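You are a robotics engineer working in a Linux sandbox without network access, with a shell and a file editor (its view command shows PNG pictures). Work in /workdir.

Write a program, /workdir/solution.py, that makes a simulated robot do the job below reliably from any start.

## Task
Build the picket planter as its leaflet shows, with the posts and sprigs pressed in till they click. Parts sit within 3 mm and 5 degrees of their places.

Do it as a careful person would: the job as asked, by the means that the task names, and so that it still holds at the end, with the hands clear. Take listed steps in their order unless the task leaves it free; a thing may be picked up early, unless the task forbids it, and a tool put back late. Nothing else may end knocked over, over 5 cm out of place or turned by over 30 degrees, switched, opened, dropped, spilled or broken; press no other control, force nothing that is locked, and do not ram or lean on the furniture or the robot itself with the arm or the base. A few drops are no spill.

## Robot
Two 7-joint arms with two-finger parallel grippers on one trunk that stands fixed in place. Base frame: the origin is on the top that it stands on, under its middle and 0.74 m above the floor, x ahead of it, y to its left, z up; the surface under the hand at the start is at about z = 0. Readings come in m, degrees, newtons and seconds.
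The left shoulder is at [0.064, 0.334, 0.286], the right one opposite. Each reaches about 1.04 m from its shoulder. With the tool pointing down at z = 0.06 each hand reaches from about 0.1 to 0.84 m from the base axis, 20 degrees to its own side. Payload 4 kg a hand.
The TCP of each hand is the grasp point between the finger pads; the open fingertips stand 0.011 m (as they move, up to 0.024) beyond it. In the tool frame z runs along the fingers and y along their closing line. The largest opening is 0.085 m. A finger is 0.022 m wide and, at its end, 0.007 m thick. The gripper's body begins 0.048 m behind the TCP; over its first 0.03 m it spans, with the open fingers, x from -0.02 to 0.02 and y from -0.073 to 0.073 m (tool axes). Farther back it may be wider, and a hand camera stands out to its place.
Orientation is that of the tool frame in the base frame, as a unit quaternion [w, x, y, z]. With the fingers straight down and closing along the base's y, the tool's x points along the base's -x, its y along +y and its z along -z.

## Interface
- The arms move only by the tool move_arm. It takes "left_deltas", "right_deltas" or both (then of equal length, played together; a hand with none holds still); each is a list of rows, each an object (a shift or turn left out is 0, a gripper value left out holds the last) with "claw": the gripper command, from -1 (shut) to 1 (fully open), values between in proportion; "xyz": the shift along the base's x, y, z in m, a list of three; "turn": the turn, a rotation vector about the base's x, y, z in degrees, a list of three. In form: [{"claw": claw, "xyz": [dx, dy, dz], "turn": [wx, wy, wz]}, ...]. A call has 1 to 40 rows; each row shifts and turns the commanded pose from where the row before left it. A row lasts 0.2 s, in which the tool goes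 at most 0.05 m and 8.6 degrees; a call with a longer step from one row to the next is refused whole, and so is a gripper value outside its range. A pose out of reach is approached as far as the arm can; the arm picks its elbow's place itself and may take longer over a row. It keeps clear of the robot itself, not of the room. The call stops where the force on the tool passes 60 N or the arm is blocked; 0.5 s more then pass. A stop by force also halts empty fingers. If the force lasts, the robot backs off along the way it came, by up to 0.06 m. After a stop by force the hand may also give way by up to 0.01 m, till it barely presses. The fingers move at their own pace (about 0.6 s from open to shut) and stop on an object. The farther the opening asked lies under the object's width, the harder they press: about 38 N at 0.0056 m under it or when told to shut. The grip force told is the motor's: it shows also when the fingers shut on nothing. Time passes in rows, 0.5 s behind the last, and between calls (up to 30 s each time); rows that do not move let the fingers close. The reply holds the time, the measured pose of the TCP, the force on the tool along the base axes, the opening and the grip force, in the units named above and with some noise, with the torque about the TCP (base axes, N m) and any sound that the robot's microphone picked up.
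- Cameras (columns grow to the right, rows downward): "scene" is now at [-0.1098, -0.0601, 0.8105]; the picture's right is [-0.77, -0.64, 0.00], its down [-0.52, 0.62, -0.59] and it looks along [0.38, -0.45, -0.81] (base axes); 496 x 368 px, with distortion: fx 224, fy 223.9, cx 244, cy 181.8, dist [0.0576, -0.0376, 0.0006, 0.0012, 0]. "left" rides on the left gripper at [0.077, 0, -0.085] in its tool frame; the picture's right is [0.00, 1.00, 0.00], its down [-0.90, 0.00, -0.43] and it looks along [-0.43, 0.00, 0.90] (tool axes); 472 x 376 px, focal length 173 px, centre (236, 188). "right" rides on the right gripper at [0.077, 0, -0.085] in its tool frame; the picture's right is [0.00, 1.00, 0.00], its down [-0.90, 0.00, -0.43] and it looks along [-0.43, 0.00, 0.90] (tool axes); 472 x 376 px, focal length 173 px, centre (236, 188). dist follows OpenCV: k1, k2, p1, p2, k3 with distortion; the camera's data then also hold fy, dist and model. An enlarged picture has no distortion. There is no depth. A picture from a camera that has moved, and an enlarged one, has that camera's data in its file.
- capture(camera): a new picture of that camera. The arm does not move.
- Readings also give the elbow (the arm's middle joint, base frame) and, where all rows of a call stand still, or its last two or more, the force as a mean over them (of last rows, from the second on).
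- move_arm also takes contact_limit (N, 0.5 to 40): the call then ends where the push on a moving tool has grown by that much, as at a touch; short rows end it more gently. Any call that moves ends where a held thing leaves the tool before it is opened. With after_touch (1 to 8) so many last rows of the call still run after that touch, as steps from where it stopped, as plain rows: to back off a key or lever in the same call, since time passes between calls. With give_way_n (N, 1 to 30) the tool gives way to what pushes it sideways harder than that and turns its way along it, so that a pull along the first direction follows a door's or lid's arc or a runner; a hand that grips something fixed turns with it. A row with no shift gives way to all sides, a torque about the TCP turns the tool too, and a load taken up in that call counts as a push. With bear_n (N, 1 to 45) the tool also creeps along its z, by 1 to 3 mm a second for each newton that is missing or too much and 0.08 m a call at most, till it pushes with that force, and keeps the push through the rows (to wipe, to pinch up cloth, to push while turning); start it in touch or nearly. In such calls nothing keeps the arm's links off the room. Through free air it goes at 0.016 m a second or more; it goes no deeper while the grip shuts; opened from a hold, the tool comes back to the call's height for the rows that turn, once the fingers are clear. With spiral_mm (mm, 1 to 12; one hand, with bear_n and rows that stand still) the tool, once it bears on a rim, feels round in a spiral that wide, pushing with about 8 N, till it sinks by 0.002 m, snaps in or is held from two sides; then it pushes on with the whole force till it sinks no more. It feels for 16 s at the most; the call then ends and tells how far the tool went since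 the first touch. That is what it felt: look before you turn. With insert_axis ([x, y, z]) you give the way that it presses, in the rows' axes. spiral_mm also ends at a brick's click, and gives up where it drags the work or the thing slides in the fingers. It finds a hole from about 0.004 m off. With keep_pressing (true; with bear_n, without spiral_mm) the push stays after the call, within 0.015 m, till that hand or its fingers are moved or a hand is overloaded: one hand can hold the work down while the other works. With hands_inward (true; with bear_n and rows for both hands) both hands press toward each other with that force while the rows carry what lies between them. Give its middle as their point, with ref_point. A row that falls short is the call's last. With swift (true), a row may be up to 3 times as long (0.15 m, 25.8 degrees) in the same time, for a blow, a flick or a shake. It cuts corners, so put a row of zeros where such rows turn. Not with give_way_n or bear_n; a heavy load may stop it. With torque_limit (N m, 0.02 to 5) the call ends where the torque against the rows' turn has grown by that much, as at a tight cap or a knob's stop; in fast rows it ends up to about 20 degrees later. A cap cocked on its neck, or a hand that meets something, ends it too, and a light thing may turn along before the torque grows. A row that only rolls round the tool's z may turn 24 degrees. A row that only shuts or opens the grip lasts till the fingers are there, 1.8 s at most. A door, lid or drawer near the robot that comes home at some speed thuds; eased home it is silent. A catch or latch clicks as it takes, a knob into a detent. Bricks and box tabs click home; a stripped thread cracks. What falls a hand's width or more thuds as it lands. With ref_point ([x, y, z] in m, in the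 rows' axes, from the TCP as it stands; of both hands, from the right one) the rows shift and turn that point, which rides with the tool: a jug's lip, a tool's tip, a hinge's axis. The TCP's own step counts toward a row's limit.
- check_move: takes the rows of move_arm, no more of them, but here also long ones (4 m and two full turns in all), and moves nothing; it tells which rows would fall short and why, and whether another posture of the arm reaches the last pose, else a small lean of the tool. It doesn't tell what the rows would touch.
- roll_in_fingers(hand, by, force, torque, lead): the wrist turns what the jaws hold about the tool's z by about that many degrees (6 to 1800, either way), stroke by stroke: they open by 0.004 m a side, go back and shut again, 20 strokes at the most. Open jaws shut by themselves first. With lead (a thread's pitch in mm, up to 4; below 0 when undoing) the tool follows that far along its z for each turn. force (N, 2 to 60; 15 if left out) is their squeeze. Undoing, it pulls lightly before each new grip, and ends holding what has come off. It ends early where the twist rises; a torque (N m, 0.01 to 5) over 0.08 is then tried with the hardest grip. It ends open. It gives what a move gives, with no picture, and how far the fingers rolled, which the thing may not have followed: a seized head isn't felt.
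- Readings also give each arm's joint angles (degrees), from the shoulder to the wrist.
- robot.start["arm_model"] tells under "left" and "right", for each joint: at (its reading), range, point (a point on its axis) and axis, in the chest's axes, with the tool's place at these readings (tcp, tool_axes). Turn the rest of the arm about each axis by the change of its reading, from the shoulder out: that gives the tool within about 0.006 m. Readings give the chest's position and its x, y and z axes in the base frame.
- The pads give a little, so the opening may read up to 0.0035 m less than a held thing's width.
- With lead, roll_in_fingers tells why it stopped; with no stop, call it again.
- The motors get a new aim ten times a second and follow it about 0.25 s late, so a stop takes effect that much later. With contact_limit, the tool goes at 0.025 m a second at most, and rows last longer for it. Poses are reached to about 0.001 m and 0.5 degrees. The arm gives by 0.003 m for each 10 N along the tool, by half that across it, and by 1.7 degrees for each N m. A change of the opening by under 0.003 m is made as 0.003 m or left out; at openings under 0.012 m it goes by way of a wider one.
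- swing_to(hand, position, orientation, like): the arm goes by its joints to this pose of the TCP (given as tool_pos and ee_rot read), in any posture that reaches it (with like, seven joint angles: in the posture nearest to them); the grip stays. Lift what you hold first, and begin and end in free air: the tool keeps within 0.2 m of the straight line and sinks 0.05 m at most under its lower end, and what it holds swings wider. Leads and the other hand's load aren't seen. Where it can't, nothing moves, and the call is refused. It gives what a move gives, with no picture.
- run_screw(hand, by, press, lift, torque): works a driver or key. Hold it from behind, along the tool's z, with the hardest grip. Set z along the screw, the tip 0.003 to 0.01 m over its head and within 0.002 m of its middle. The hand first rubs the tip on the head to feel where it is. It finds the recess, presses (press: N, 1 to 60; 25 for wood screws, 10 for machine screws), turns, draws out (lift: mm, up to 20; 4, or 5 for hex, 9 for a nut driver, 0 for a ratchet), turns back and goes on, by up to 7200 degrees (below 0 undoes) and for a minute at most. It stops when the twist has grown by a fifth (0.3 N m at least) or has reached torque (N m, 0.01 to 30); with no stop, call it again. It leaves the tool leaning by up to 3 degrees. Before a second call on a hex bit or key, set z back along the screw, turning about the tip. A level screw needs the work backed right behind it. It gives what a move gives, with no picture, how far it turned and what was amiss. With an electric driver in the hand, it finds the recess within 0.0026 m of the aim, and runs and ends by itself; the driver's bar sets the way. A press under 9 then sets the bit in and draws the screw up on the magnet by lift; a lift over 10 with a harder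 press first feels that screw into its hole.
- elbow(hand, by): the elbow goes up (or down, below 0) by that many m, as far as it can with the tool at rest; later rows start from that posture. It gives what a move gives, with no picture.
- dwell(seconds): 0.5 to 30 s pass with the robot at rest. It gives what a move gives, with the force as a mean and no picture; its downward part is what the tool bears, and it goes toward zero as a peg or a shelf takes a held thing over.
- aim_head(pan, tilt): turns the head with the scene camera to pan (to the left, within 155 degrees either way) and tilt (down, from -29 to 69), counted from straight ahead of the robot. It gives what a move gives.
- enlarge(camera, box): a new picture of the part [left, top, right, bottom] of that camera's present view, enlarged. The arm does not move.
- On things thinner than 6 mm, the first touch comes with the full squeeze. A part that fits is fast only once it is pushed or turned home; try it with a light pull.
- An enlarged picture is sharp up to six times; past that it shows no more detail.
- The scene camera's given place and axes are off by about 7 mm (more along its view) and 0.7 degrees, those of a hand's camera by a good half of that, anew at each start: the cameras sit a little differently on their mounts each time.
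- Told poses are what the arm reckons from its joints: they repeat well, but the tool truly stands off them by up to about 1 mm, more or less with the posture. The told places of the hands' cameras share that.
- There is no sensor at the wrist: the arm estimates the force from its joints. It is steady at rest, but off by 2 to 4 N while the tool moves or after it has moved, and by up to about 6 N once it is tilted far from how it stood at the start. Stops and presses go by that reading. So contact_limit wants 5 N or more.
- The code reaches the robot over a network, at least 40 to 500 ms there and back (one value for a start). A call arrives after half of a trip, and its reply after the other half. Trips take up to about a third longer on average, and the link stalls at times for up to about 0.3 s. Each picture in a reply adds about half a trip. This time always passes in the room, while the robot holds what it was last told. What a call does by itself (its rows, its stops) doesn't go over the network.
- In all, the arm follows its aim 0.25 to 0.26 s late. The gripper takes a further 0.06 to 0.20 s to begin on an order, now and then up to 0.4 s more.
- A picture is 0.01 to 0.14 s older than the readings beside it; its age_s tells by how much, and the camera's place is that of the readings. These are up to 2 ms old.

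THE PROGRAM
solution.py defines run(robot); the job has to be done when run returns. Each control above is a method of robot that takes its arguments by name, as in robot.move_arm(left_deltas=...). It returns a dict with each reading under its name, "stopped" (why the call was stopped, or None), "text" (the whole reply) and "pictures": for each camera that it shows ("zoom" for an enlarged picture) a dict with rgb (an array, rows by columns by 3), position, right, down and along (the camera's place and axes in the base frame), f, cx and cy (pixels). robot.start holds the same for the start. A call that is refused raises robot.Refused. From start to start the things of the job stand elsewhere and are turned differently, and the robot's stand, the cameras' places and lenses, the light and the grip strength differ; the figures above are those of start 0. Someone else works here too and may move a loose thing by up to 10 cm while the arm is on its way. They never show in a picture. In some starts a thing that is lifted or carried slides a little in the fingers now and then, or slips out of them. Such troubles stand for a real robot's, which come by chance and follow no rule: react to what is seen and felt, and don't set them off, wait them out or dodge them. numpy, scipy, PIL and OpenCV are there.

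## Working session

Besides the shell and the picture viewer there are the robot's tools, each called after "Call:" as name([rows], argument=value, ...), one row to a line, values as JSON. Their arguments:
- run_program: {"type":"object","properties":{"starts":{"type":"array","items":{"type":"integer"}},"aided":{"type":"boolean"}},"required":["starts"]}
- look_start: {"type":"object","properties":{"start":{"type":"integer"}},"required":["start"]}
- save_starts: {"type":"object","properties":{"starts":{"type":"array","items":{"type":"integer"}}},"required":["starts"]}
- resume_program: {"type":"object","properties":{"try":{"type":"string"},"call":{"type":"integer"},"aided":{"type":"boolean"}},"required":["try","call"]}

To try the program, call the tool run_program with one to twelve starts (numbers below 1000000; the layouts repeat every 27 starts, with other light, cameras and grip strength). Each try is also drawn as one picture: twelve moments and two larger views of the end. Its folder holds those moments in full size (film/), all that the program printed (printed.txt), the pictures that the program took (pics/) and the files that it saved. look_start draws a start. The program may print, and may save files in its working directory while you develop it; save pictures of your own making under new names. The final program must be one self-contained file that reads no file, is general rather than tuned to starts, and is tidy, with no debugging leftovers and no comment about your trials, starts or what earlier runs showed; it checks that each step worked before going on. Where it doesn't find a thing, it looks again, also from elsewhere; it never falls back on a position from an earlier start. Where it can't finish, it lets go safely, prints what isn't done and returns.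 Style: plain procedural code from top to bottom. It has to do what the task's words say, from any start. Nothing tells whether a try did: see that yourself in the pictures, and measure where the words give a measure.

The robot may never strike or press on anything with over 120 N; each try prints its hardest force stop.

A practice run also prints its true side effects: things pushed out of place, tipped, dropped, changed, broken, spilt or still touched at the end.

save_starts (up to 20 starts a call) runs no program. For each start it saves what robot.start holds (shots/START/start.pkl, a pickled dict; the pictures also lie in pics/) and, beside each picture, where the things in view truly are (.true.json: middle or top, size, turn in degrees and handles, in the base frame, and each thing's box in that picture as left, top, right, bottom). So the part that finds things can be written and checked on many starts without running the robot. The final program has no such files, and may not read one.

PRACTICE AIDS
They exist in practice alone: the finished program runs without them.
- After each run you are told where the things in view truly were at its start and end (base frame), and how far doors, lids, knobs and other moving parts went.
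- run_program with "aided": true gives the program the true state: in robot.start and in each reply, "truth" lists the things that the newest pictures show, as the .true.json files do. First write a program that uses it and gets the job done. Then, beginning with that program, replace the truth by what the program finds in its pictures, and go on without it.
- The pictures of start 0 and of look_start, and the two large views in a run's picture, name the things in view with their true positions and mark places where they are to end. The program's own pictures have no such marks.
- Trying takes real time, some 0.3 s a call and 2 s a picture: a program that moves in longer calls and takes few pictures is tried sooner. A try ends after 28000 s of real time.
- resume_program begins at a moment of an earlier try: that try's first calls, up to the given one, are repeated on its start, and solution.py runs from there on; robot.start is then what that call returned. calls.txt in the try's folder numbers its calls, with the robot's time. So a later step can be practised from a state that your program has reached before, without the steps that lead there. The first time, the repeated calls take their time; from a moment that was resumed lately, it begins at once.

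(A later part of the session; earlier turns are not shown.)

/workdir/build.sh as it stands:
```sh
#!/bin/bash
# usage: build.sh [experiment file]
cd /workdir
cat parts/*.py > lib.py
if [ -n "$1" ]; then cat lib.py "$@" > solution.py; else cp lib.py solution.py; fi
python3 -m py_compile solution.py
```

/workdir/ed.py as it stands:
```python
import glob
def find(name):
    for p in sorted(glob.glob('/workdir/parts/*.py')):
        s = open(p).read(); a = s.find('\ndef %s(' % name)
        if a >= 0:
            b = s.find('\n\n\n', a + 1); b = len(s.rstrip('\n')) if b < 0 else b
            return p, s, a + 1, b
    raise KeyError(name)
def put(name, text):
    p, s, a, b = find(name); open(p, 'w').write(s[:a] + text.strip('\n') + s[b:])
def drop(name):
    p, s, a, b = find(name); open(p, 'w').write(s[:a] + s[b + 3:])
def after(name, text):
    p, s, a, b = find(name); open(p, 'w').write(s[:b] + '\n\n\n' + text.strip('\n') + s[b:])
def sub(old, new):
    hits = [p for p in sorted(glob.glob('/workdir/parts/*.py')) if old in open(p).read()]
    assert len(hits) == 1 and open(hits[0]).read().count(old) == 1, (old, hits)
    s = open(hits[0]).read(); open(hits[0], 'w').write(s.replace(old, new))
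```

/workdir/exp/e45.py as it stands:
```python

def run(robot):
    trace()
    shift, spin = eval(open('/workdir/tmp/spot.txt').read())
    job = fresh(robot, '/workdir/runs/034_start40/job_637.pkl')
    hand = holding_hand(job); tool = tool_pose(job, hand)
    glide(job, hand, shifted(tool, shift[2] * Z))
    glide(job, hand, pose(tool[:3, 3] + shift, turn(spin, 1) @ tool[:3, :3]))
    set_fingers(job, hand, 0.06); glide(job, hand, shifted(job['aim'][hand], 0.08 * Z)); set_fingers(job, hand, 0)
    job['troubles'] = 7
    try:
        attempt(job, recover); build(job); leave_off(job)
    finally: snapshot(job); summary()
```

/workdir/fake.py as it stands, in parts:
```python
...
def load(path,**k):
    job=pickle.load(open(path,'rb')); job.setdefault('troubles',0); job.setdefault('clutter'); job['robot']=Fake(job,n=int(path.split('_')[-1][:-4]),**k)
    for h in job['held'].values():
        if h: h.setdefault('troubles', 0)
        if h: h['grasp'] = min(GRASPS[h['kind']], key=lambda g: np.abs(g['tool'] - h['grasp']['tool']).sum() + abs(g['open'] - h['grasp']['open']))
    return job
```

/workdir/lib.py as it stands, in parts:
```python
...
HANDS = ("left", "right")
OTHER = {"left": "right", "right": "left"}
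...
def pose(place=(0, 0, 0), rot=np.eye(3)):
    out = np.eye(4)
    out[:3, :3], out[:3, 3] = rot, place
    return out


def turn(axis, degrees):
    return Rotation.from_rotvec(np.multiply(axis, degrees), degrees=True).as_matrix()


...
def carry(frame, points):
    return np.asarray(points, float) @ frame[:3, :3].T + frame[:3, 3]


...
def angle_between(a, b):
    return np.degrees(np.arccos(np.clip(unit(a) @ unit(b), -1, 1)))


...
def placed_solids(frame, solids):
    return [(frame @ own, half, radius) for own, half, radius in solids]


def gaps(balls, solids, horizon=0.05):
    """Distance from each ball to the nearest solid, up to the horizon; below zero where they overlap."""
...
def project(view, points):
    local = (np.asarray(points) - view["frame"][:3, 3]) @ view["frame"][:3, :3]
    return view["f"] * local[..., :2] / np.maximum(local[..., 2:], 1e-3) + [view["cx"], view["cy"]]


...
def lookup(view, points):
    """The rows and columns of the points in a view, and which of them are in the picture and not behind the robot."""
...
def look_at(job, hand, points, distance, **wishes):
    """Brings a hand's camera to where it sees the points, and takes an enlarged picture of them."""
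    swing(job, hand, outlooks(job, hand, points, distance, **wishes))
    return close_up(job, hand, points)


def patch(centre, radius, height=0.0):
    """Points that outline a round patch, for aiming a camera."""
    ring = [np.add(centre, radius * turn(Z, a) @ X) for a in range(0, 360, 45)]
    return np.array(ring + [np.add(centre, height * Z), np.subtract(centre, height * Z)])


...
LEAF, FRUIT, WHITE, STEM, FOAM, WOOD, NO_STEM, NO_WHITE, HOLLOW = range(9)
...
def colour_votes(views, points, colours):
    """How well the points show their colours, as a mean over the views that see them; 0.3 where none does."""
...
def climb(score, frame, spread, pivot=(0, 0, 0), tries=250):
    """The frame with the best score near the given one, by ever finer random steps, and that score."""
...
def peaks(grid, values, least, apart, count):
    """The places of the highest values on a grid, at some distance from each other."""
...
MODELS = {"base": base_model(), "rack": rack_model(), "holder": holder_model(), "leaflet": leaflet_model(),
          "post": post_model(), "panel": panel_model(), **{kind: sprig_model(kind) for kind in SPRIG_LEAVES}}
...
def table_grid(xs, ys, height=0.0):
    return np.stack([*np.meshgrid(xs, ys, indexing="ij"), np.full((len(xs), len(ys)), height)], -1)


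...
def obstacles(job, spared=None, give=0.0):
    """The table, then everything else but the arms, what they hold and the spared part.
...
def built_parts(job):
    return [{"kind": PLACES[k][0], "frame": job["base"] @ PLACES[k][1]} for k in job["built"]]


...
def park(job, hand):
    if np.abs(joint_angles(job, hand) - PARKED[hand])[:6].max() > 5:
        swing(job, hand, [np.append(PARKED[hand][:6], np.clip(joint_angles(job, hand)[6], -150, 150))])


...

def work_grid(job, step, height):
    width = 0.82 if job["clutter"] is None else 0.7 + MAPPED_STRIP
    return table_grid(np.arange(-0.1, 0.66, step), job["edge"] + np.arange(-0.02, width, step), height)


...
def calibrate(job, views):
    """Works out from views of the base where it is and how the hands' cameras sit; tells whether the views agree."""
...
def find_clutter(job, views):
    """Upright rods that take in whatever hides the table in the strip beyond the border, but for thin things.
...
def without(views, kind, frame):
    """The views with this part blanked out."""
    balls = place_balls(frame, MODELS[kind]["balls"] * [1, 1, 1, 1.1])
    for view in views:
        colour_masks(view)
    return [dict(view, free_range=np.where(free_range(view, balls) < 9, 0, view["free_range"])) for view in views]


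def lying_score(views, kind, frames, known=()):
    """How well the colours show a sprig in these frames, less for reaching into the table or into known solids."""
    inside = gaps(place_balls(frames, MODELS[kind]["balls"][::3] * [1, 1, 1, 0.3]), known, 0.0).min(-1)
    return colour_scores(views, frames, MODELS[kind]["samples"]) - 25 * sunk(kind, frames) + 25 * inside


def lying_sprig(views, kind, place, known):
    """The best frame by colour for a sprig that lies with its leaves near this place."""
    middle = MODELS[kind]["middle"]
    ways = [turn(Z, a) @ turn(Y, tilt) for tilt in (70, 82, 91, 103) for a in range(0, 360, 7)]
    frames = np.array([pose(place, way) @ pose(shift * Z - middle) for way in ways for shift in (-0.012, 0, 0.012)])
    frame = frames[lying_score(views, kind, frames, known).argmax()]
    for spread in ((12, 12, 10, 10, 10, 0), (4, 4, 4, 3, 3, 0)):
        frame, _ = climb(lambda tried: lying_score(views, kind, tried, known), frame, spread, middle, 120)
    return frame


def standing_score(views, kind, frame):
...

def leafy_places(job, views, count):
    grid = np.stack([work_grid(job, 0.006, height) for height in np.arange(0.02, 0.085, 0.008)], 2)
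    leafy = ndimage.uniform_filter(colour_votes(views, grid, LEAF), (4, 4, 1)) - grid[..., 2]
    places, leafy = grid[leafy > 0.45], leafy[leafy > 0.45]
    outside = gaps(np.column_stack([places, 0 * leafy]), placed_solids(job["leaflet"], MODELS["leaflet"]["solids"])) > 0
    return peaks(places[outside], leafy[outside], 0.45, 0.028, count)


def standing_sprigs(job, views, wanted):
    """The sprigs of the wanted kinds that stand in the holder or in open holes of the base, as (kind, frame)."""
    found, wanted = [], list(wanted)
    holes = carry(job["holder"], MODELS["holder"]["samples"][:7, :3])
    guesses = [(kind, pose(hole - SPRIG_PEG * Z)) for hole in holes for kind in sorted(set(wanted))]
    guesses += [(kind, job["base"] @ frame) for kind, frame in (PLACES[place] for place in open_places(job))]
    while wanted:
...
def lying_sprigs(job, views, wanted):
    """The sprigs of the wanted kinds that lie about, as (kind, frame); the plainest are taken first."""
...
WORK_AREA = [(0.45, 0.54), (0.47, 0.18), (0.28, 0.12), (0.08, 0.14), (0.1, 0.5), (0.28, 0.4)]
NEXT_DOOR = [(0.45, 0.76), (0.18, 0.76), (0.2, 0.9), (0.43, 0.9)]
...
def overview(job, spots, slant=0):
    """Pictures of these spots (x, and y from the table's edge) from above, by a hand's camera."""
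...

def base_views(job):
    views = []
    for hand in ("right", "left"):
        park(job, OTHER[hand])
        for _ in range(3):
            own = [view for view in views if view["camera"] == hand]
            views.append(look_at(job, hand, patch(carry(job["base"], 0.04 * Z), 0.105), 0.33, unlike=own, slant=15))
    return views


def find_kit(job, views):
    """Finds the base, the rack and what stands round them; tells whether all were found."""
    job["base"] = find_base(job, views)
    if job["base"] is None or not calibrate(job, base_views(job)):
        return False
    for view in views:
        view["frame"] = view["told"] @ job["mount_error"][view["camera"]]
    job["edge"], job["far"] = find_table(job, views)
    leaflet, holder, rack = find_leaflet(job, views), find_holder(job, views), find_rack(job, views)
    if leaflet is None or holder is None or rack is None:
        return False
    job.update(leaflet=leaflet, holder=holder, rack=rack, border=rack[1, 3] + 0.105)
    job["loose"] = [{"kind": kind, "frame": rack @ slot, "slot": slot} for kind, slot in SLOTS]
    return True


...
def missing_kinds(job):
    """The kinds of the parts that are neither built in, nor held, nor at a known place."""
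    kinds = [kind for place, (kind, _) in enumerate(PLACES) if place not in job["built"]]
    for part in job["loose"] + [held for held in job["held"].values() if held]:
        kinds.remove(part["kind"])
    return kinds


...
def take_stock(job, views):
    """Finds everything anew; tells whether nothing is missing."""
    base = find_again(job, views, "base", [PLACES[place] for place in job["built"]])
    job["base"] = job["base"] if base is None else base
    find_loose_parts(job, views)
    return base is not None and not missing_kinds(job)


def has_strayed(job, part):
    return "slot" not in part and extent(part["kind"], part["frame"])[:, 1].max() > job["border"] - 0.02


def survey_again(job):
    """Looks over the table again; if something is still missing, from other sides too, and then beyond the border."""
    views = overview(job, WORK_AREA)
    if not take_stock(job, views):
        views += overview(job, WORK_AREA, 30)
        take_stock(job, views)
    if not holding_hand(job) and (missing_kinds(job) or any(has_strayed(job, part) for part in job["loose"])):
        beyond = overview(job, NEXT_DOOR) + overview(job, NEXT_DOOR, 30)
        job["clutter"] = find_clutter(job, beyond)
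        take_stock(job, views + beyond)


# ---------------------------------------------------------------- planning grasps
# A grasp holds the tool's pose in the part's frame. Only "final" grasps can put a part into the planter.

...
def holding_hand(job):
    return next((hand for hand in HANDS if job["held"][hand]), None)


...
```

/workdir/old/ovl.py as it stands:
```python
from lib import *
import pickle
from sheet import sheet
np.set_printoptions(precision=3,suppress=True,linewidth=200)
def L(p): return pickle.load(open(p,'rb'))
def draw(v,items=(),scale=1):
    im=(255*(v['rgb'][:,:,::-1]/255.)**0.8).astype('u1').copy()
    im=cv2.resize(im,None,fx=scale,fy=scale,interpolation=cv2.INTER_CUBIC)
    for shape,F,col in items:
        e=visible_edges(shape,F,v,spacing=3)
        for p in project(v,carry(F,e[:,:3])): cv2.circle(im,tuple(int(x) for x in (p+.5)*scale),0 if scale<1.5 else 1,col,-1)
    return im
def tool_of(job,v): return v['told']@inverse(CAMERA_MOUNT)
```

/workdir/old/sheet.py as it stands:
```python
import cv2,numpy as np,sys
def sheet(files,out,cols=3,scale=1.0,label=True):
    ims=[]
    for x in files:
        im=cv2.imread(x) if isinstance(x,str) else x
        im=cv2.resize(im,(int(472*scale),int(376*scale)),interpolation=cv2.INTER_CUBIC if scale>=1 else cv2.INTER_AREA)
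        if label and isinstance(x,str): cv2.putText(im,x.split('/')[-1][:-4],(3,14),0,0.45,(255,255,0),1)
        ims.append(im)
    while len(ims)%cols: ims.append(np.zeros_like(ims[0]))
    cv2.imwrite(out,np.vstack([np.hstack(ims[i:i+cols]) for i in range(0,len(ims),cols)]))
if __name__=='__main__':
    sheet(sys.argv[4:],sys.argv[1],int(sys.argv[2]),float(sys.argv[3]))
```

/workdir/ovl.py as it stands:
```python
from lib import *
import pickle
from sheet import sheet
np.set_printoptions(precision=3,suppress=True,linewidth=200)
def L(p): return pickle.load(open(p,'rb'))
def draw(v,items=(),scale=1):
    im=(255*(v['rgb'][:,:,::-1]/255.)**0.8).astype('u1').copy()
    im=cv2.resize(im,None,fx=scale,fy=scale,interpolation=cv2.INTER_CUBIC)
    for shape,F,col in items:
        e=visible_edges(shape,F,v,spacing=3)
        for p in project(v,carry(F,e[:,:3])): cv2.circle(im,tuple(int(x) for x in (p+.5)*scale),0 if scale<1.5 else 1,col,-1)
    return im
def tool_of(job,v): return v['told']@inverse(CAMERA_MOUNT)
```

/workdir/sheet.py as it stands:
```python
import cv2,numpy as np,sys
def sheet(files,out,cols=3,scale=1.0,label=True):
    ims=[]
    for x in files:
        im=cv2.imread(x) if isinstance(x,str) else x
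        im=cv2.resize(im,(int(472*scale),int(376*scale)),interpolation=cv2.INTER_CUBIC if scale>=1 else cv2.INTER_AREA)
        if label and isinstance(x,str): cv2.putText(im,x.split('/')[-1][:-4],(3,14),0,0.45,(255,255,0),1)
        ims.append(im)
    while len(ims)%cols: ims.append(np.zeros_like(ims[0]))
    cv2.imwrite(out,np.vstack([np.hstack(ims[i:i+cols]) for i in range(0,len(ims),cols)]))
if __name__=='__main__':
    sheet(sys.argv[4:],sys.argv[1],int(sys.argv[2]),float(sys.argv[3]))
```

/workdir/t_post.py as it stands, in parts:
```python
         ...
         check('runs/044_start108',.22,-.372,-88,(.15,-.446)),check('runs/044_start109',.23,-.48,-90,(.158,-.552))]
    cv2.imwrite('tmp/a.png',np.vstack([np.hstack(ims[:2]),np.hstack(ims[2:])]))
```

Call:
resume_program(try="034_start40", call=635, aided=true)

```text
start 40: the program ran to its end; ended at 2018 s after 100 calls; force stops 0; side effects: none; picture: runs/045_start40/film.png
truly, at the start (base frame, m): planter base middle [0.172, -0.068, 0.026], turned -89.0 degrees; fence panel middle [0.3, 0.129, 0.053], turned -88.0 degrees; fence panel middle [0.35, 0.13, 0.053], turned -88.0 degrees; fence panel middle [0.4, 0.131, 0.053], turned -88.0 degrees; fence panel middle [0.45, 0.133, 0.053], turned -88.0 degrees; corner post middle [0.244, 0.19, 0.058], turned -88.0 degrees; corner post middle [0.245, 0.148, 0.058], turned -88.0 degrees; corner post middle [0.246, 0.106, 0.058], turned -88.0 degrees; corner post middle [0.247, 0.064, 0.058], turned -88.0 degrees; tall mandarin sprig middle [0.332, -0.07, 0.024], turned 119.0 degrees; blossom sprig middle [0.107, -0.181, 0.017], turned 107.0 degrees; blossom sprig middle [0.23, -0.413, 0.018], turned -91.0 degrees; short mandarin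 sprig middle [0.364, -0.362, 0.025], turned 109.0 degrees; short mandarin sprig middle [0.372, -0.161, 0.027], turned 118.0 degrees; short mandarin sprig middle [0.502, -0.107, 0.025], turned 117.0 degrees; short mandarin sprig middle [0.47, -0.372, 0.025], turned 119.0 degrees
truly, at the end (base frame, m): planter base middle [0.173, -0.068, 0.026], turned -88.0 degrees; fence panel middle [0.171, 0.004, 0.068], turned 2.0 degrees; fence panel middle [0.245, -0.066, 0.068], turned -88.0 degrees; fence panel middle [0.175, -0.14, 0.068], turned -178.0 degrees; fence panel middle [0.101, -0.07, 0.068], turned -88.0 degrees; corner post middle [0.102, -0.142, 0.057], turned -179.0 degrees; corner post middle [0.099, 0.002, 0.057], turned 1.0 degrees; corner post middle [0.243, 0.006, 0.057], turned -179.0 degrees; corner post middle [0.246, -0.138, 0.057], turned 91.0 degrees; tall mandarin sprig middle [0.173, -0.068, 0.129], turned 6.0 degrees; blossom sprig middle [0.171, -0.014, 0.113], turned -17.0 degrees; blossom sprig middle [0.174, -0.122, 0.113], turned 40.0 degrees; short mandarin sprig middle [0.126, -0.096, 0.11], turned -171.0 degrees; short mandarin sprig middle [0.219, -0.041, 0.13], turned 69.0 degrees; short mandarin sprig middle [0.125, -0.042, 0.11], turned 111.0 degrees; short mandarin sprig middle [0.22, -0.094, 0.11], turned 103.0 degrees
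3]
Trouble: no short can be reached.
RECOVER #20 t=1657 real=74 left [0.3225, 0.329, 0.6648] op 0.0000 gf 22 F [3.9, -1.9, 0.2] M [0.4, 0.34, 0.16] right [0.2745, -0.0338, 0.3436] op 0.0227 gf 0 F [0.7, 0.4, 1.3] M [0.03, 0.12, 0.19]
   #25 OFF right [ 65.   5.  76. 100. -13.  74.  59.] [-18.   0. -24. 123.  -4.  74.  73.] [ 26.  -1.  19. 124.  -4.  74.  72.]
STOCK #35 t=1718 real=156 base [173.  -67.5   0. ] [91.5  0.   0. ] rack [351.5 130.4   0. ] [1.7 0.  0. ] holder [ 315.  -259.6    0. ] [0. 0. 0.] edge -0.433 missing ['short']
STOCK #49 t=1780 real=263 base [173.1 -67.7   0. ] [91.5  0.   0. ] rack [351.7 130.9   0. ] [1.7 0.  0. ] holder [ 315.4 -259.6    0. ] [-0.  0.  0.] edge -0.433 missing []
      short [254.4  13.3  41.9] [-135.2   64.1   -9.4]
Trouble: no short can be reached.
RECOVER #49 t=1780 real=279 left [0.3225, 0.3289, 0.6648] op 0.0000 gf 21 F [3.8, -2.0, 0.3] M [0.41, 0.36, 0.17] right [0.1964, -0.0419, 0.333] op 0.0227 gf 0 F [0.4, -2.4, 0.4] M [0.37, 0.0, 0.21]
   #57 OFF right [  43.   -1.   -8.  103.   16.   90. -130.] [ 25.  -1. -13. 107.   7.  78. -64.] [ 37.  -1.  -2. 107.   7.  79. -65.]
STOCK #65 t=1853 real=382 base [173.4 -67.7   0. ] [91.3  0.   0. ] rack [351.8 131.    0. ] [1.8 0.  0. ] holder [ 315.9 -259.9    0. ] [-0.1  0.   0. ] edge -0.433 missing ['short']
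STOCK #77 t=1904 real=471 base [173.5 -67.9   0. ] [91.4  0.   0. ] rack [351.9 130.8   0. ] [1.8 0.  0. ] holder [ 316.1 -259.9    0. ] [-0.1  0.   0. ] edge -0.433 missing ['short']
STOCK #96 t=1977 real=592 base [173.5 -67.9   0. ] [91.4  0.   0. ] rack [352.1 131.2   0. ] [1.7 0.  0. ] holder [ 316.1 -259.9    0. ] [-0.1  0.   0. ] edge -0.433 missing ['short']
Trouble: no short was found.
TIMES robot {'move_arm': 6, 'swing_to': 324, 'enlarge': 19} own {'find_way': 1, 'rate_postures': 3, 'outlooks': 7, 'make_view': 3, 'close_up': 22, 'climb': 6, 'find_edges': 1, 'fit_shape': 205, 'fit_part': 2, 'take_stock': 230, 'recover': 561, 'place_options': 3}
TRUE base err [0.5 0.1 0. ] tilt 0/0 ['err [ 1.2 -0.2 -0. ] tilt 0/0', 'err [ 0.8 -0.2 -0. ] tilt 0/0', 'err [ 0.8  0.3 -0. ] tilt 0/0', 'err [ 1.3  0.4 -0. ] tilt 0/0', 'err [ 0.5  0.3 -0.5] tilt 0/0', 'err [ 0.3  0.1 -0.5] tilt 0/0', 'err [ 0.5 -0.2 -0.5] tilt 0/0', 'err [ 0.8  0.1 -0.5] tilt 0/0', 'err [0.5 0.1 0.5] tilt 0/0', 'err [1.2 0.1 0.5] tilt 0/0', 'err [0.8 0.1 0.5] tilt 0/0', 'err [ 1.1 -0.1  0.5] tilt 0/0', 'err [ 1.4 -0.   0.5] tilt 0/0', 'err [0.9 0.2 0.5] tilt 0/0']
END built 14 calls 100 t 2018
```

```bash
cd /workdir && cat > t_a.py <<'EOF'
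from ovl import *
import glob,sys
run=sys.argv[1]; p=np.array(eval(sys.argv[2]))
fs=sorted(glob.glob(run+'/v*.pkl'),key=lambda f:int(f.split('/v')[-1][:-4]))[int(sys.argv[3]):int(sys.argv[4])]
ims=[]
for f in fs:
    v=L(f)
    if lookup(v,p[None])[2][0]:
        im=draw(v); c=project(v,p).astype(int); r=int(0.13*v['f']/np.linalg.norm(p-v['frame'][:3,3]))
        im=cv2.resize(cv2.getRectSubPix(im,(2*r,2*r),(float(c[0]),float(c[1]))),(340,340),interpolation=cv2.INTER_CUBIC); cv2.circle(im,(170,170),4,(0,0,255),1); cv2.putText(im,f.split('/')[-1],(5,20),0,0.7,(255,0,0),2); ims.append(im)
print(len(ims),'of',len(fs), [t for t in v['truth'] if np.linalg.norm(np.array(t['centre'])-p)<0.01])
ims+= [0*ims[0]]*(-len(ims)%4)
cv2.imwrite('tmp/a.png',np.vstack([np.hstack(ims[k:k+4]) for k in range(0,min(len(ims),8),4)]))
EOF
python3 t_a.py runs/045_start40 "0.219,-0.041,0.13" 6 18; grep -A1 STOCK runs/045_start40/printed.txt | head -3 | cut -c1-200; ls runs/045_start40/job*
```

```text
6 of 12 [{'name': 'short mandarin sprig', 'centre': [0.219, -0.041, 0.13], 'size': [0.052, 0.052, 0.159], 'yaw': 69.0, 'tilt': 13, 'foot_top_z': [0.045, 0.215]}]
STOCK #20 t=1657 real=66 base [173.3 -67.4   0. ] [91.5  0.   0. ] rack [351.8 130.9   0. ] [1.7 0.  0. ] holder [ 315.1 -259.9    0. ] [-0.  0.  0.] edge -0.433 missing []
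      short [212.4  19.7 117.2] [  63.9   64.1 -178.3]
--
runs/045_start40/job_20.pkl
runs/045_start40/job_49.pkl
runs/045_start40/job_5.pkl
runs/045_start40/job_96.pkl
runs/045_start40/job_97.pkl
```

View /workdir/tmp/a.png

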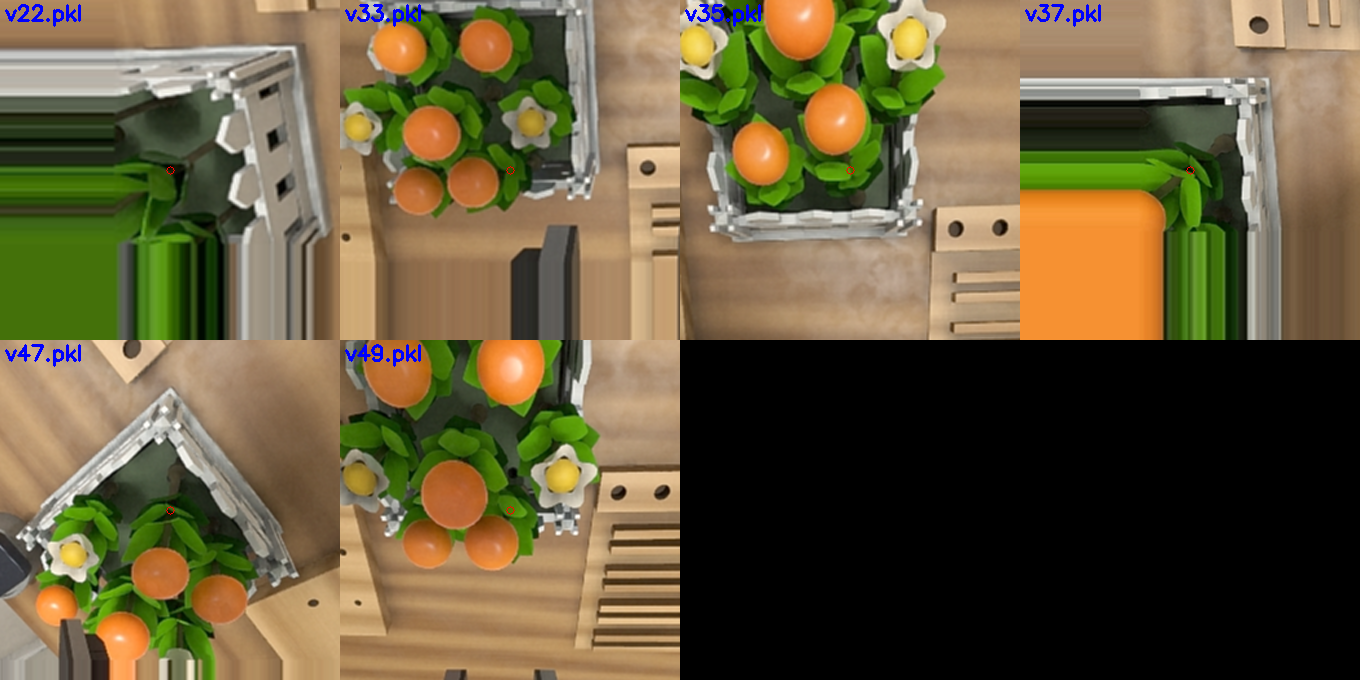

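```bash
cd /workdir && cat > e5.py <<'EOF'
from ed import *
put('lying_sprig','''
def lying_sprig(views, kind, place, known):
    """The best frame by colour for a sprig that lies with its leaves near this place; high up, it may lean any way."""
    middle, tilts = MODELS[kind]["middle"], (70, 82, 91, 103) if place[2] < LYING_HEIGHT else range(6, 150, 12)
    ways = [turn(Z, a) @ turn(Y, tilt) for tilt in tilts for a in range(0, 360, 7)]
    frames = np.array([pose(place, way) @ pose(shift * Z - middle) for way in ways for shift in (-0.012, 0, 0.012)])
    frame = frames[lying_score(views, kind, frames, known).argmax()]
    for spread in ((12, 12, 10, 10, 10, 0), (4, 4, 4, 3, 3, 0)):
        frame, _ = climb(lambda tried: lying_score(views, kind, tried, known), frame, spread, middle, 120)
    return frame
''')
put('leafy_places','''
def leafy_places(job, views, count):
    """Where the views show leaves: up to `count` places on the table, and as many in or over the planter."""
    span, leaflet = np.arange(-0.12, 0.121, 0.006), placed_solids(job["leaflet"], MODELS["leaflet"]["solids"])
    low = [work_grid(job, 0.006, height) for height in np.arange(0.02, LYING_HEIGHT, 0.008)]
    high = [carry(job["base"], table_grid(span, span, height)) for height in np.arange(LYING_HEIGHT, 0.22, 0.008)]
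    found = []
    for grid, sag in ((np.stack(low, 2), 1), (np.stack(high, 2), 0)):
        leafy = ndimage.uniform_filter(colour_votes(views, grid, LEAF), (4, 4, 1)) - sag * grid[..., 2]
        places, leafy = grid[leafy > 0.45], leafy[leafy > 0.45]
        outside = gaps(np.column_stack([places, 0 * leafy]), leaflet) > 0
        found += peaks(places[outside], leafy[outside], 0.45, 0.028, count)
    return found
''')
sub('''

def work_grid(job, step, height):''','''

LYING_HEIGHT = 0.085


def work_grid(job, step, height):''')
EOF
python3 e5.py && ./build.sh && cat > t_lean.py <<'EOF'
from ovl import *
from fake import load
import lib,glob,time,sys
run=sys.argv[1]; p=np.array(eval(sys.argv[2]))
fs=sorted(glob.glob(run+'/v*.pkl'),key=lambda f:int(f.split('/v')[-1][:-4]))
for a,b in eval(sys.argv[3]):
    job=load(sorted(glob.glob(run+'/job_*.pkl'),key=lambda f:int(f.split('_')[-1][:-4]))[1]); job['loose']=[]; job['held']=dict.fromkeys(HANDS); job['clutter']=None
    views=[L(f) for f in fs[a:b]]
    for part in built_parts(job): views=without(views,part['kind'],part['frame'])
    known=obstacles(job)[1:]; t=time.time()
    for place in leafy_places(job,views,4):
        F=lying_sprig(views,'short',place,known); print(a,b,'place',place,'score %.2f'%lying_score(views,'short',F,known),'centre err',((carry(F,.0795*Z)-p)*1000).round(0),'tilt %.0f'%angle_between(F[:3,2],Z))
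    for k,F in lying_sprigs(job,views,['short']): print('   ->',((carry(F,.0795*Z)-p)*1000).round(0),'tilt %.0f'%angle_between(F[:3,2],Z),time.time()-t)
EOF
python3 t_lean.py runs/045_start40 "0.219,-0.041,0.13" "(0,6),(6,12),(6,18),(18,24),(18,30)"
```

```text
0 6 place [ 0.146 -0.057  0.02 ] score 0.08 centre err [ -57.    1. -118.] tilt 83
0 6 place [ 0.176 -0.045  0.076] score 0.61 centre err [-38.   4. -48.] tilt 113
0 6 place [ 0.164 -0.051  0.044] score 0.54 centre err [-51. -12. -74.] tilt 108
0 6 place [ 0.164 -0.099  0.02 ] score 0.09 centre err [ -33.  -32. -118.] tilt 83
0 6 place [ 0.173 -0.043  0.085] score 0.59 centre err [-40.  11. -56.] tilt 50
0 6 place [ 0.209 -0.054  0.133] score 0.67 centre err [ 7. -8. 14.] tilt 122
0 6 place [ 0.238 -0.03   0.189] score 0.74 centre err [10.  2. 16.] tilt 7
0 6 place [ 0.196 -0.037  0.109] score 0.51 centre err [-17.  19. -30.] tilt 89
   -> [  9. -11.  14.] tilt 122 2.020742893218994
6 12 place [ 0.206 -0.045  0.02 ] score 0.10 centre err [  9.  -5. -97.] tilt 111
6 12 place [ 0.122 -0.081  0.02 ] score 0.29 centre err [-114.  -46. -105.] tilt 77
6 12 place [ 0.218 -0.045  0.052] score 0.41 centre err [ 22. -11. -94.] tilt 70
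6 12 place [ 0.128 -0.111  0.028] score 0.27 centre err [-114.  -54. -102.] tilt 95
6 12 place [ 0.221 -0.042  0.141] score 0.77 centre err [-1.  3. -0.] tilt 13
6 12 place [ 0.22  -0.036  0.173] score 0.78 centre err [ 3.  2. -2.] tilt 12
6 12 place [ 0.209 -0.054  0.117] score 0.69 centre err [  3.  -1. -38.] tilt 17
6 12 place [ 0.215 -0.042  0.085] score 0.53 centre err [ -2.   6. -60.] tilt 37
   -> [-1. -0. -2.] tilt 12 1.9911601543426514
6 18 place [ 0.212 -0.063  0.052] score 0.46 centre err [-27.   8. -68.] tilt 94
6 18 place [ 0.218 -0.051  0.084] score 0.53 centre err [ -1.  -4. -46.] tilt 65
6 18 place [ 0.146 -0.069  0.044] score 0.46 centre err [-49. -18. -69.] tilt 89
6 18 place [ 0.2   -0.051  0.028] score 0.31 centre err [-43. -13. -74.] tilt 110
6 18 place [ 0.214 -0.03   0.157] score 0.61 centre err [ 3. 18.  8.] tilt 29
6 18 place [ 0.215 -0.042  0.125] score 0.78 centre err [  2.   3. -13.] tilt 13
6 18 place [ 0.215 -0.048  0.093] score 0.62 centre err [  3.   2. -45.] tilt 35
6 18 place [ 0.203 -0.073  0.101] score 0.54 centre err [ 4. -7. -3.] tilt 118
   -> [ -1.   0. -13.] tilt 14 3.623063564300537
18 24 place [ 0.19  -0.031  0.181] score 0.58 centre err [-35.   3.  68.] tilt 153
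18 24 place [ 0.196 -0.025  0.213] score 0.52 centre err [-36.  33.  93.] tilt 140
18 24 place [ 0.209 -0.072  0.125] score 0.51 centre err [-16. -59. -33.] tilt 55
   -> [-35.   2.  68.] tilt 153 1.4137177467346191
18 30 place [ 0.206 -0.057  0.044] score 0.52 centre err [-56.  -4. -62.] tilt 97
18 30 place [ 0.208 -0.031  0.181] score 0.63 centre err [-3. 16. 33.] tilt 27
18 30 place [ 0.214 -0.03   0.141] score 0.57 centre err [-1. 10.  5.] tilt 18
18 30 place [ 0.196 -0.025  0.213] score 0.56 centre err [-14.  19.  91.] tilt 152
18 30 place [ 0.191 -0.055  0.101] score 0.52 centre err [-59. -24. -40.] tilt 62
   -> [-3. 17. 33.] tilt 27 3.0864858627319336
```

```bash
cd /workdir && cat > e6.py <<'EOF'
from ed import *
put('base_views','''
def base_views(job, hand, points, slant):
    """Pictures by one hand's camera, from three sides, of these points (in the base's frame)."""
    park(job, OTHER[hand])
    views = []
    for _ in range(3):
        views.append(look_at(job, hand, carry(job["base"], points), 0.33, unlike=views, slant=slant))
    return views
''')
sub('''    if job["base"] is None or not calibrate(job, base_views(job)):
        return False
''','''    if job["base"] is None:
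        return False
    if not calibrate(job, [view for hand in HANDS[::-1] for view in base_views(job, hand, patch(0.04 * Z, 0.105), 15)]):
        return False
''')
put('survey_again','''
def survey_again(job):
    """Looks over the table again; if something is still missing, from other sides too, and then beyond the border."""
    views = overview(job, WORK_AREA)
    if any(part["kind"] == "panel" for part in built_parts(job)):
        views += base_views(job, "left" if job["held"]["right"] else "right", patch(0.13 * Z, 0.12, 0.11), 35)
    if not take_stock(job, views):
        views += overview(job, WORK_AREA, 30)
        take_stock(job, views)
    if not holding_hand(job) and (missing_kinds(job) or any(has_strayed(job, part) for part in job["loose"])):
        beyond = overview(job, NEXT_DOOR) + overview(job, NEXT_DOOR, 30)
        job["clutter"] = find_clutter(job, beyond)
        take_stock(job, views + beyond)
''')
EOF
python3 e6.py && ./build.sh exp/dev.py exp/e45.py && grep -n "SET #.* \(8\|9\|11\) " runs/034_start40/printed.txt | head; grep -n -A2 "SET #.* \(8\|10\) " runs/034_start40/printed.txt | head -12; grep -c REFUSED runs/034_start40/printed.txt; grep REFUSED runs/034_start40/printed.txt | cut -c1-30;  ls runs/034_start40/job_* | sed 's/.*job_//' | sort -n | tr '\n' ' '
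```

```text
123:SET #345 t=812 real=1650 8 Lt0/45
139:SET #407 t=954 real=1962 9 Rt0/43
168:SET #496 t=1192 real=2538 11 Lt0/45
123:SET #345 t=812 real=1650 8 Lt0/45
124-   #348 swing_to REFUSED it found no way there; nothing moved [  10.    2.  -46.  108. -122.   25.   66.] [  -1.   10.  -54.  105. -136.  -71.   45.]
125-  grip #357 [ 0.3 -0.1  1.5] [ 0.  -0.4 -0.1] True share 0.66 op 0.0308 err [1.4 0.4 1.3] tilt 0/0
--
154:SET #457 t=1083 real=2239 10 Rt0/43
155-  grip #464 [ 1.5 -0.9  1.1] [ 0.  -0.7 -0.2] True share 0.59 op 0.0208 err [-0.7  0.6  1. ] tilt 0/1
156-  aim [173.2 -67.9   0. ] [91.2  0.   0. ] to go [  -0.7   18.  -101.5] [ 0.4 -0.4  0. ]
2
   #348 swing_to REFUSED it fo
   #392 swing_to REFUSED it fo
28.pkl 38.pkl 43.pkl 51.pkl 78.pkl 91.pkl 112.pkl 121.pkl 142.pkl 154.pkl 170.pkl 181.pkl 216.pkl 238.pkl 255.pkl 265.pkl 290.pkl 305.pkl 322.pkl 335.pkl 345.pkl 367.pkl 381.pkl 407.pkl 427.pkl 447.pkl 457.pkl 474.pkl 486.pkl 496.pkl 518.pkl 532.pkl 542.pkl 565.pkl 577.pkl 589.pkl 606.pkl 622.pkl 632.pkl 637.pkl 664.pkl 688.pkl 713.pkl 740.pkl 781.pkl 806.pkl 830.pkl 857.pkl 883.pkl 886.pkl 
```

Call:
resume_program(try="034_start40", call=635, aided=true)

```text
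start 40: the program ran to its end; ended at 1834 s after 74 calls; force stops 0; side effects: none; picture: runs/046_start40/film.png
truly, at the start (base frame, m): planter base middle [0.172, -0.068, 0.026], turned -89.0 degrees; fence panel middle [0.3, 0.129, 0.053], turned -88.0 degrees; fence panel middle [0.35, 0.13, 0.053], turned -88.0 degrees; fence panel middle [0.4, 0.131, 0.053], turned -88.0 degrees; fence panel middle [0.45, 0.133, 0.053], turned -88.0 degrees; corner post middle [0.244, 0.19, 0.058], turned -88.0 degrees; corner post middle [0.245, 0.148, 0.058], turned -88.0 degrees; corner post middle [0.246, 0.106, 0.058], turned -88.0 degrees; corner post middle [0.247, 0.064, 0.058], turned -88.0 degrees; tall mandarin sprig middle [0.332, -0.07, 0.024], turned 119.0 degrees; blossom sprig middle [0.107, -0.181, 0.017], turned 107.0 degrees; blossom sprig middle [0.23, -0.413, 0.018], turned -91.0 degrees; short mandarin sprig middle [0.364, -0.362, 0.025], turned 109.0 degrees; short mandarin sprig middle [0.372, -0.161, 0.027], turned 118.0 degrees; short mandarin sprig middle [0.502, -0.107, 0.025], turned 117.0 degrees; short mandarin sprig middle [0.47, -0.372, 0.025], turned 119.0 degrees
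truly, at the end (base frame, m): planter base middle [0.173, -0.068, 0.026], turned -89.0 degrees; fence panel middle [0.172, 0.004, 0.068], turned 1.0 degrees; fence panel middle [0.246, -0.067, 0.068], turned -89.0 degrees; fence panel middle [0.175, -0.141, 0.068], turned -179.0 degrees; fence panel middle [0.102, -0.07, 0.068], turned -89.0 degrees; corner post middle [0.102, -0.142, 0.057], turned -179.0 degrees; corner post middle [0.099, 0.002, 0.057], turned 1.0 degrees; corner post middle [0.243, 0.005, 0.057], turned -179.0 degrees; corner post middle [0.246, -0.139, 0.057], turned 91.0 degrees; tall mandarin sprig middle [0.173, -0.068, 0.129], turned 6.0 degrees; blossom sprig middle [0.172, -0.014, 0.113], turned -17.0 degrees; blossom sprig middle [0.174, -0.122, 0.113], turned 40.0 degrees; short mandarin sprig middle [0.127, -0.096, 0.11], turned -172.0 degrees; short mandarin sprig middle [0.219, -0.04, 0.11], turned -96.0 degrees; short mandarin sprig middle [0.125, -0.042, 0.11], turned 111.0 degrees; short mandarin sprig middle [0.22, -0.094, 0.11], turned 103.0 degrees
RECOVER #5 t=1615 real=7 left [0.2376, -0.0338, 0.3832] op 0.0000 gf 21 F [0.6, -0.6, 0.7] M [0.28, -0.12, -0.23] right [0.3222, -0.329, 0.6652] op 0.0227 gf 0 F [0.9, -4.8, 1.5] M [0.78, 0.17, 0.66]
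STOCK #30 t=1680 real=133 base [172.9 -67.9   0. ] [91.5  0.   0. ] rack [351.7 131.    0. ] [1.7 0.  0. ] holder [ 315.2 -259.9    0. ] [-0.  0.  0.] edge -0.433 missing []
      short [230.7 -29.2  52.6] [-115.2   11.5    4.3]
PICK #30 t=1680 real=136 short Lt-12/45 cost 3.5 give 0.000 [230.7 -29.2  52.6] [-115.2   11.5    4.3]
  refit #35 short [232.2 -29.4  54.2] [-115.2   11.6    4.6] 0.54 err [0.6 0.  1.9] tilt 13/12
  one view 0.53
SET #40 t=1734 real=190 14 Lt-12/45
  grip #50 [-2.5  4.  -0.9] [0.1 1.8 2. ] True share 0.58 op 0.0316 err [0.1 0.5 0.6] tilt 3/3
  aim [173.8 -68.2   0. ] [91.4  0.   0. ] to go [-17.4 -11.7 -99. ] [ 1.5 -2.2  0. ]
  grip #54 [-1.2 -0.7  0.4] [-0.   0.5 -0.4] True share 0.45 op 0.0316 err [-0.   0.2  1.2] tilt 1/1
  aim [173.7 -68.6   0. ] [91.7  0.   0. ] to go [  0.   -0.6 -29.8] [ 0.8  0.2 -0. ]
   creep [ 0.1 -0.8  0.4] [ 0.02 -0.    0.06]
   creep [ 0.6  0.7 -0.3] [ 0.02 -0.    0.06]
   #57 move_arm t=1801 stopped=stopped in row 18 (left hand): touch snap
   #62 OFF right [ 62.   6.  72. 128. -39.  80.  69.] [ 35.  -1.  24. 112. -45.  87.  76.] [ 51.  -2.  40. 112. -44.  86.  75.]
TIMES robot {'move_arm': 78, 'swing_to': 138, 'enlarge': 8} own {'find_way': 1, 'rate_postures': 3, 'outlooks': 2, 'make_view': 1, 'close_up': 9, 'climb': 1, 'find_edges': 0, 'fit_shape': 82, 'fit_part': 2, 'take_stock': 58, 'recover': 126, 'place_options': 1, 'choose_pick': 3, 'refit': 0, 'fit_share': 0, 'pick_up': 53, 'next_step': 174, 'fit_held': 1, 'sight_part': 31, 'creep': 18, 'set_in': 117}
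TRUE base err [ 0.7 -0.6  0. ] tilt 0/0 ['err [ 1.8  0.5 -0. ] tilt 0/0', 'err [ 0.6  0.4 -0. ] tilt 0/0', 'err [ 0.6 -0.7 -0. ] tilt 0/0', 'err [ 1.8 -0.7 -0. ] tilt 0/0', 'err [-0.3 -0.7 -0.5] tilt 0/0', 'err [ 0.8  0.4 -0.5] tilt 0/0', 'err [-0.3  0.5 -0.5] tilt 0/0', 'err [-0.4 -0.6 -0.5] tilt 0/0', 'err [ 0.7 -0.6  0.5] tilt 0/0', 'err [ 0.1 -0.6  0.5] tilt 0/0', 'err [ 1.3 -0.6  0.5] tilt 0/0', 'err [ 1.2 -1.   0.5] tilt 0/0', 'err [ 0.7 -0.9  0.5] tilt 0/0', 'err [ 1.2 -0.2  0.5] tilt 0/0', 'err [ 0.7 -0.3  0.5] tilt 0/0']
END built 15 calls 74 t 1834
```

```bash
cd /workdir && ls && md5sum final_044.py solution.py && cat build.sh && diff -r parts parts_044; wc -l parts/* final_044.py
```

```text
__pycache__
build.sh
e1.py
e2.py
e3.py
e4.py
e5.py
e6.py
ed.py
exp
fake.py
final_044.py
fk0.py
lay.py
lib.py
lib_old.py
mont.py
o1.txt
o2.txt
old
ortho0.py
ovl.py
p1.py
p2.py
p3.py
p4.py
p5.py
p6.py
parts
parts_026
parts_028
parts_029
parts_033
parts_034
parts_043
parts_044
pics
rep.py
rows.pkl
runs
shapes_p.py
sheet.py
shots
show.py
solution.py
start0
t_a.py
t_adopt.py
t_b2.py
t_b3.py
t_base.py
t_bell.py
t_cal.py
t_clut.py
t_col.py
t_col2.py
t_dim.py
t_dim2.py
t_dim3.py
t_find.py
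t_grip.py
t_kin.py
t_lean.py
t_low.py
t_mask.py
t_met.py
t_met2.py
t_none.py
t_o.py
t_peg.py
t_peg2.py
t_plan.py
t_post.py
t_rack.py
t_ref.py
t_refit.py
t_room.py
t_s2.py
t_seat.py
t_seat2.py
t_seek.py
t_seq.py
t_shape.py
t_side.py
t_sprig.py
t_stand.py
t_sv.py
t_sw.py
t_tight.py
t_tint.py
t_v.py
t_watch.py
tmp
v
wrap.py
e5da7ba0df7b69bdadfde7bfc556fc8b  final_044.py
de41ce5a2be610abaf6aa8bf84507ed1  solution.py
#!/bin/bash
# usage: build.sh [experiment file]
cd /workdir
cat parts/*.py > lib.py
if [ -n "$1" ]; then cat lib.py "$@" > solution.py; else cp lib.py solution.py; fi
python3 -m py_compile solution.py
diff -r parts/52_find.py parts_044/52_find.py
3,5d2
< LYING_HEIGHT = 0.085
< 
< 
158,160c155,157
<     """The best frame by colour for a sprig that lies with its leaves near this place; high up, it may lean any way."""
<     middle, tilts = MODELS[kind]["middle"], (70, 82, 91, 103) if place[2] < LYING_HEIGHT else range(6, 150, 12)
<     ways = [turn(Z, a) @ turn(Y, tilt) for tilt in tilts for a in range(0, 360, 7)]
---
>     """The best frame by colour for a sprig that lies with its leaves near this place."""
>     middle = MODELS[kind]["middle"]
>     ways = [turn(Z, a) @ turn(Y, tilt) for tilt in (70, 82, 91, 103) for a in range(0, 360, 7)]
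180,190c177,181
<     """Where the views show leaves: up to `count` places on the table, and as many in or over the planter."""
<     span, leaflet = np.arange(-0.12, 0.121, 0.006), placed_solids(job["leaflet"], MODELS["leaflet"]["solids"])
<     low = [work_grid(job, 0.006, height) for height in np.arange(0.02, LYING_HEIGHT, 0.008)]
<     high = [carry(job["base"], table_grid(span, span, height)) for height in np.arange(LYING_HEIGHT, 0.22, 0.008)]
<     found = []
<     for grid, sag in ((np.stack(low, 2), 1), (np.stack(high, 2), 0)):
<         leafy = ndimage.uniform_filter(colour_votes(views, grid, LEAF), (4, 4, 1)) - sag * grid[..., 2]
<         places, leafy = grid[leafy > 0.45], leafy[leafy > 0.45]
<         outside = gaps(np.column_stack([places, 0 * leafy]), leaflet) > 0
<         found += peaks(places[outside], leafy[outside], 0.45, 0.028, count)
<     return found
---
>     grid = np.stack([work_grid(job, 0.006, height) for height in np.arange(0.02, 0.085, 0.008)], 2)
>     leafy = ndimage.uniform_filter(colour_votes(views, grid, LEAF), (4, 4, 1)) - grid[..., 2]
>     places, leafy = grid[leafy > 0.45], leafy[leafy > 0.45]
>     outside = gaps(np.column_stack([places, 0 * leafy]), placed_solids(job["leaflet"], MODELS["leaflet"]["solids"])) > 0
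>     return peaks(places[outside], leafy[outside], 0.45, 0.028, count)
diff -r parts/54_survey.py parts_044/54_survey.py
55,57c55
< def base_views(job, hand, points, slant):
<     """Pictures by one hand's camera, from three sides, of these points (in the base's frame)."""
<     park(job, OTHER[hand])
---
> def base_views(job):
59,60c57,61
<     for _ in range(3):
<         views.append(look_at(job, hand, carry(job["base"], points), 0.33, unlike=views, slant=slant))
---
>     for hand in ("right", "left"):
>         park(job, OTHER[hand])
>         for _ in range(3):
>             own = [view for view in views if view["camera"] == hand]
>             views.append(look_at(job, hand, patch(carry(job["base"], 0.04 * Z), 0.105), 0.33, unlike=own, slant=15))
67,69c68
<     if job["base"] is None:
<         return False
<     if not calibrate(job, [view for hand in HANDS[::-1] for view in base_views(job, hand, patch(0.04 * Z, 0.105), 15)]):
---
>     if job["base"] is None or not calibrate(job, base_views(job)):
169,170d167
<     if any(part["kind"] == "panel" for part in built_parts(job)):
<         views += base_views(job, "left" if job["held"]["right"] else "right", patch(0.13 * Z, 0.12, 0.11), 35)
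    89 parts/00_head.py
    89 parts/10_kin.py
   218 parts/20_clear.py
   168 parts/30_move.py
   171 parts/40_cam.py
    86 parts/42_colour.py
   211 parts/44_fit.py
   176 parts/46_shapes.py
    92 parts/50_room.py
   312 parts/52_find.py
   177 parts/54_survey.py
   342 parts/60_plan.py
    90 parts/70_hold.py
   133 parts/72_take.py
   152 parts/74_set.py
   102 parts/80_main.py
  2596 final_044.py
  5204 total
```

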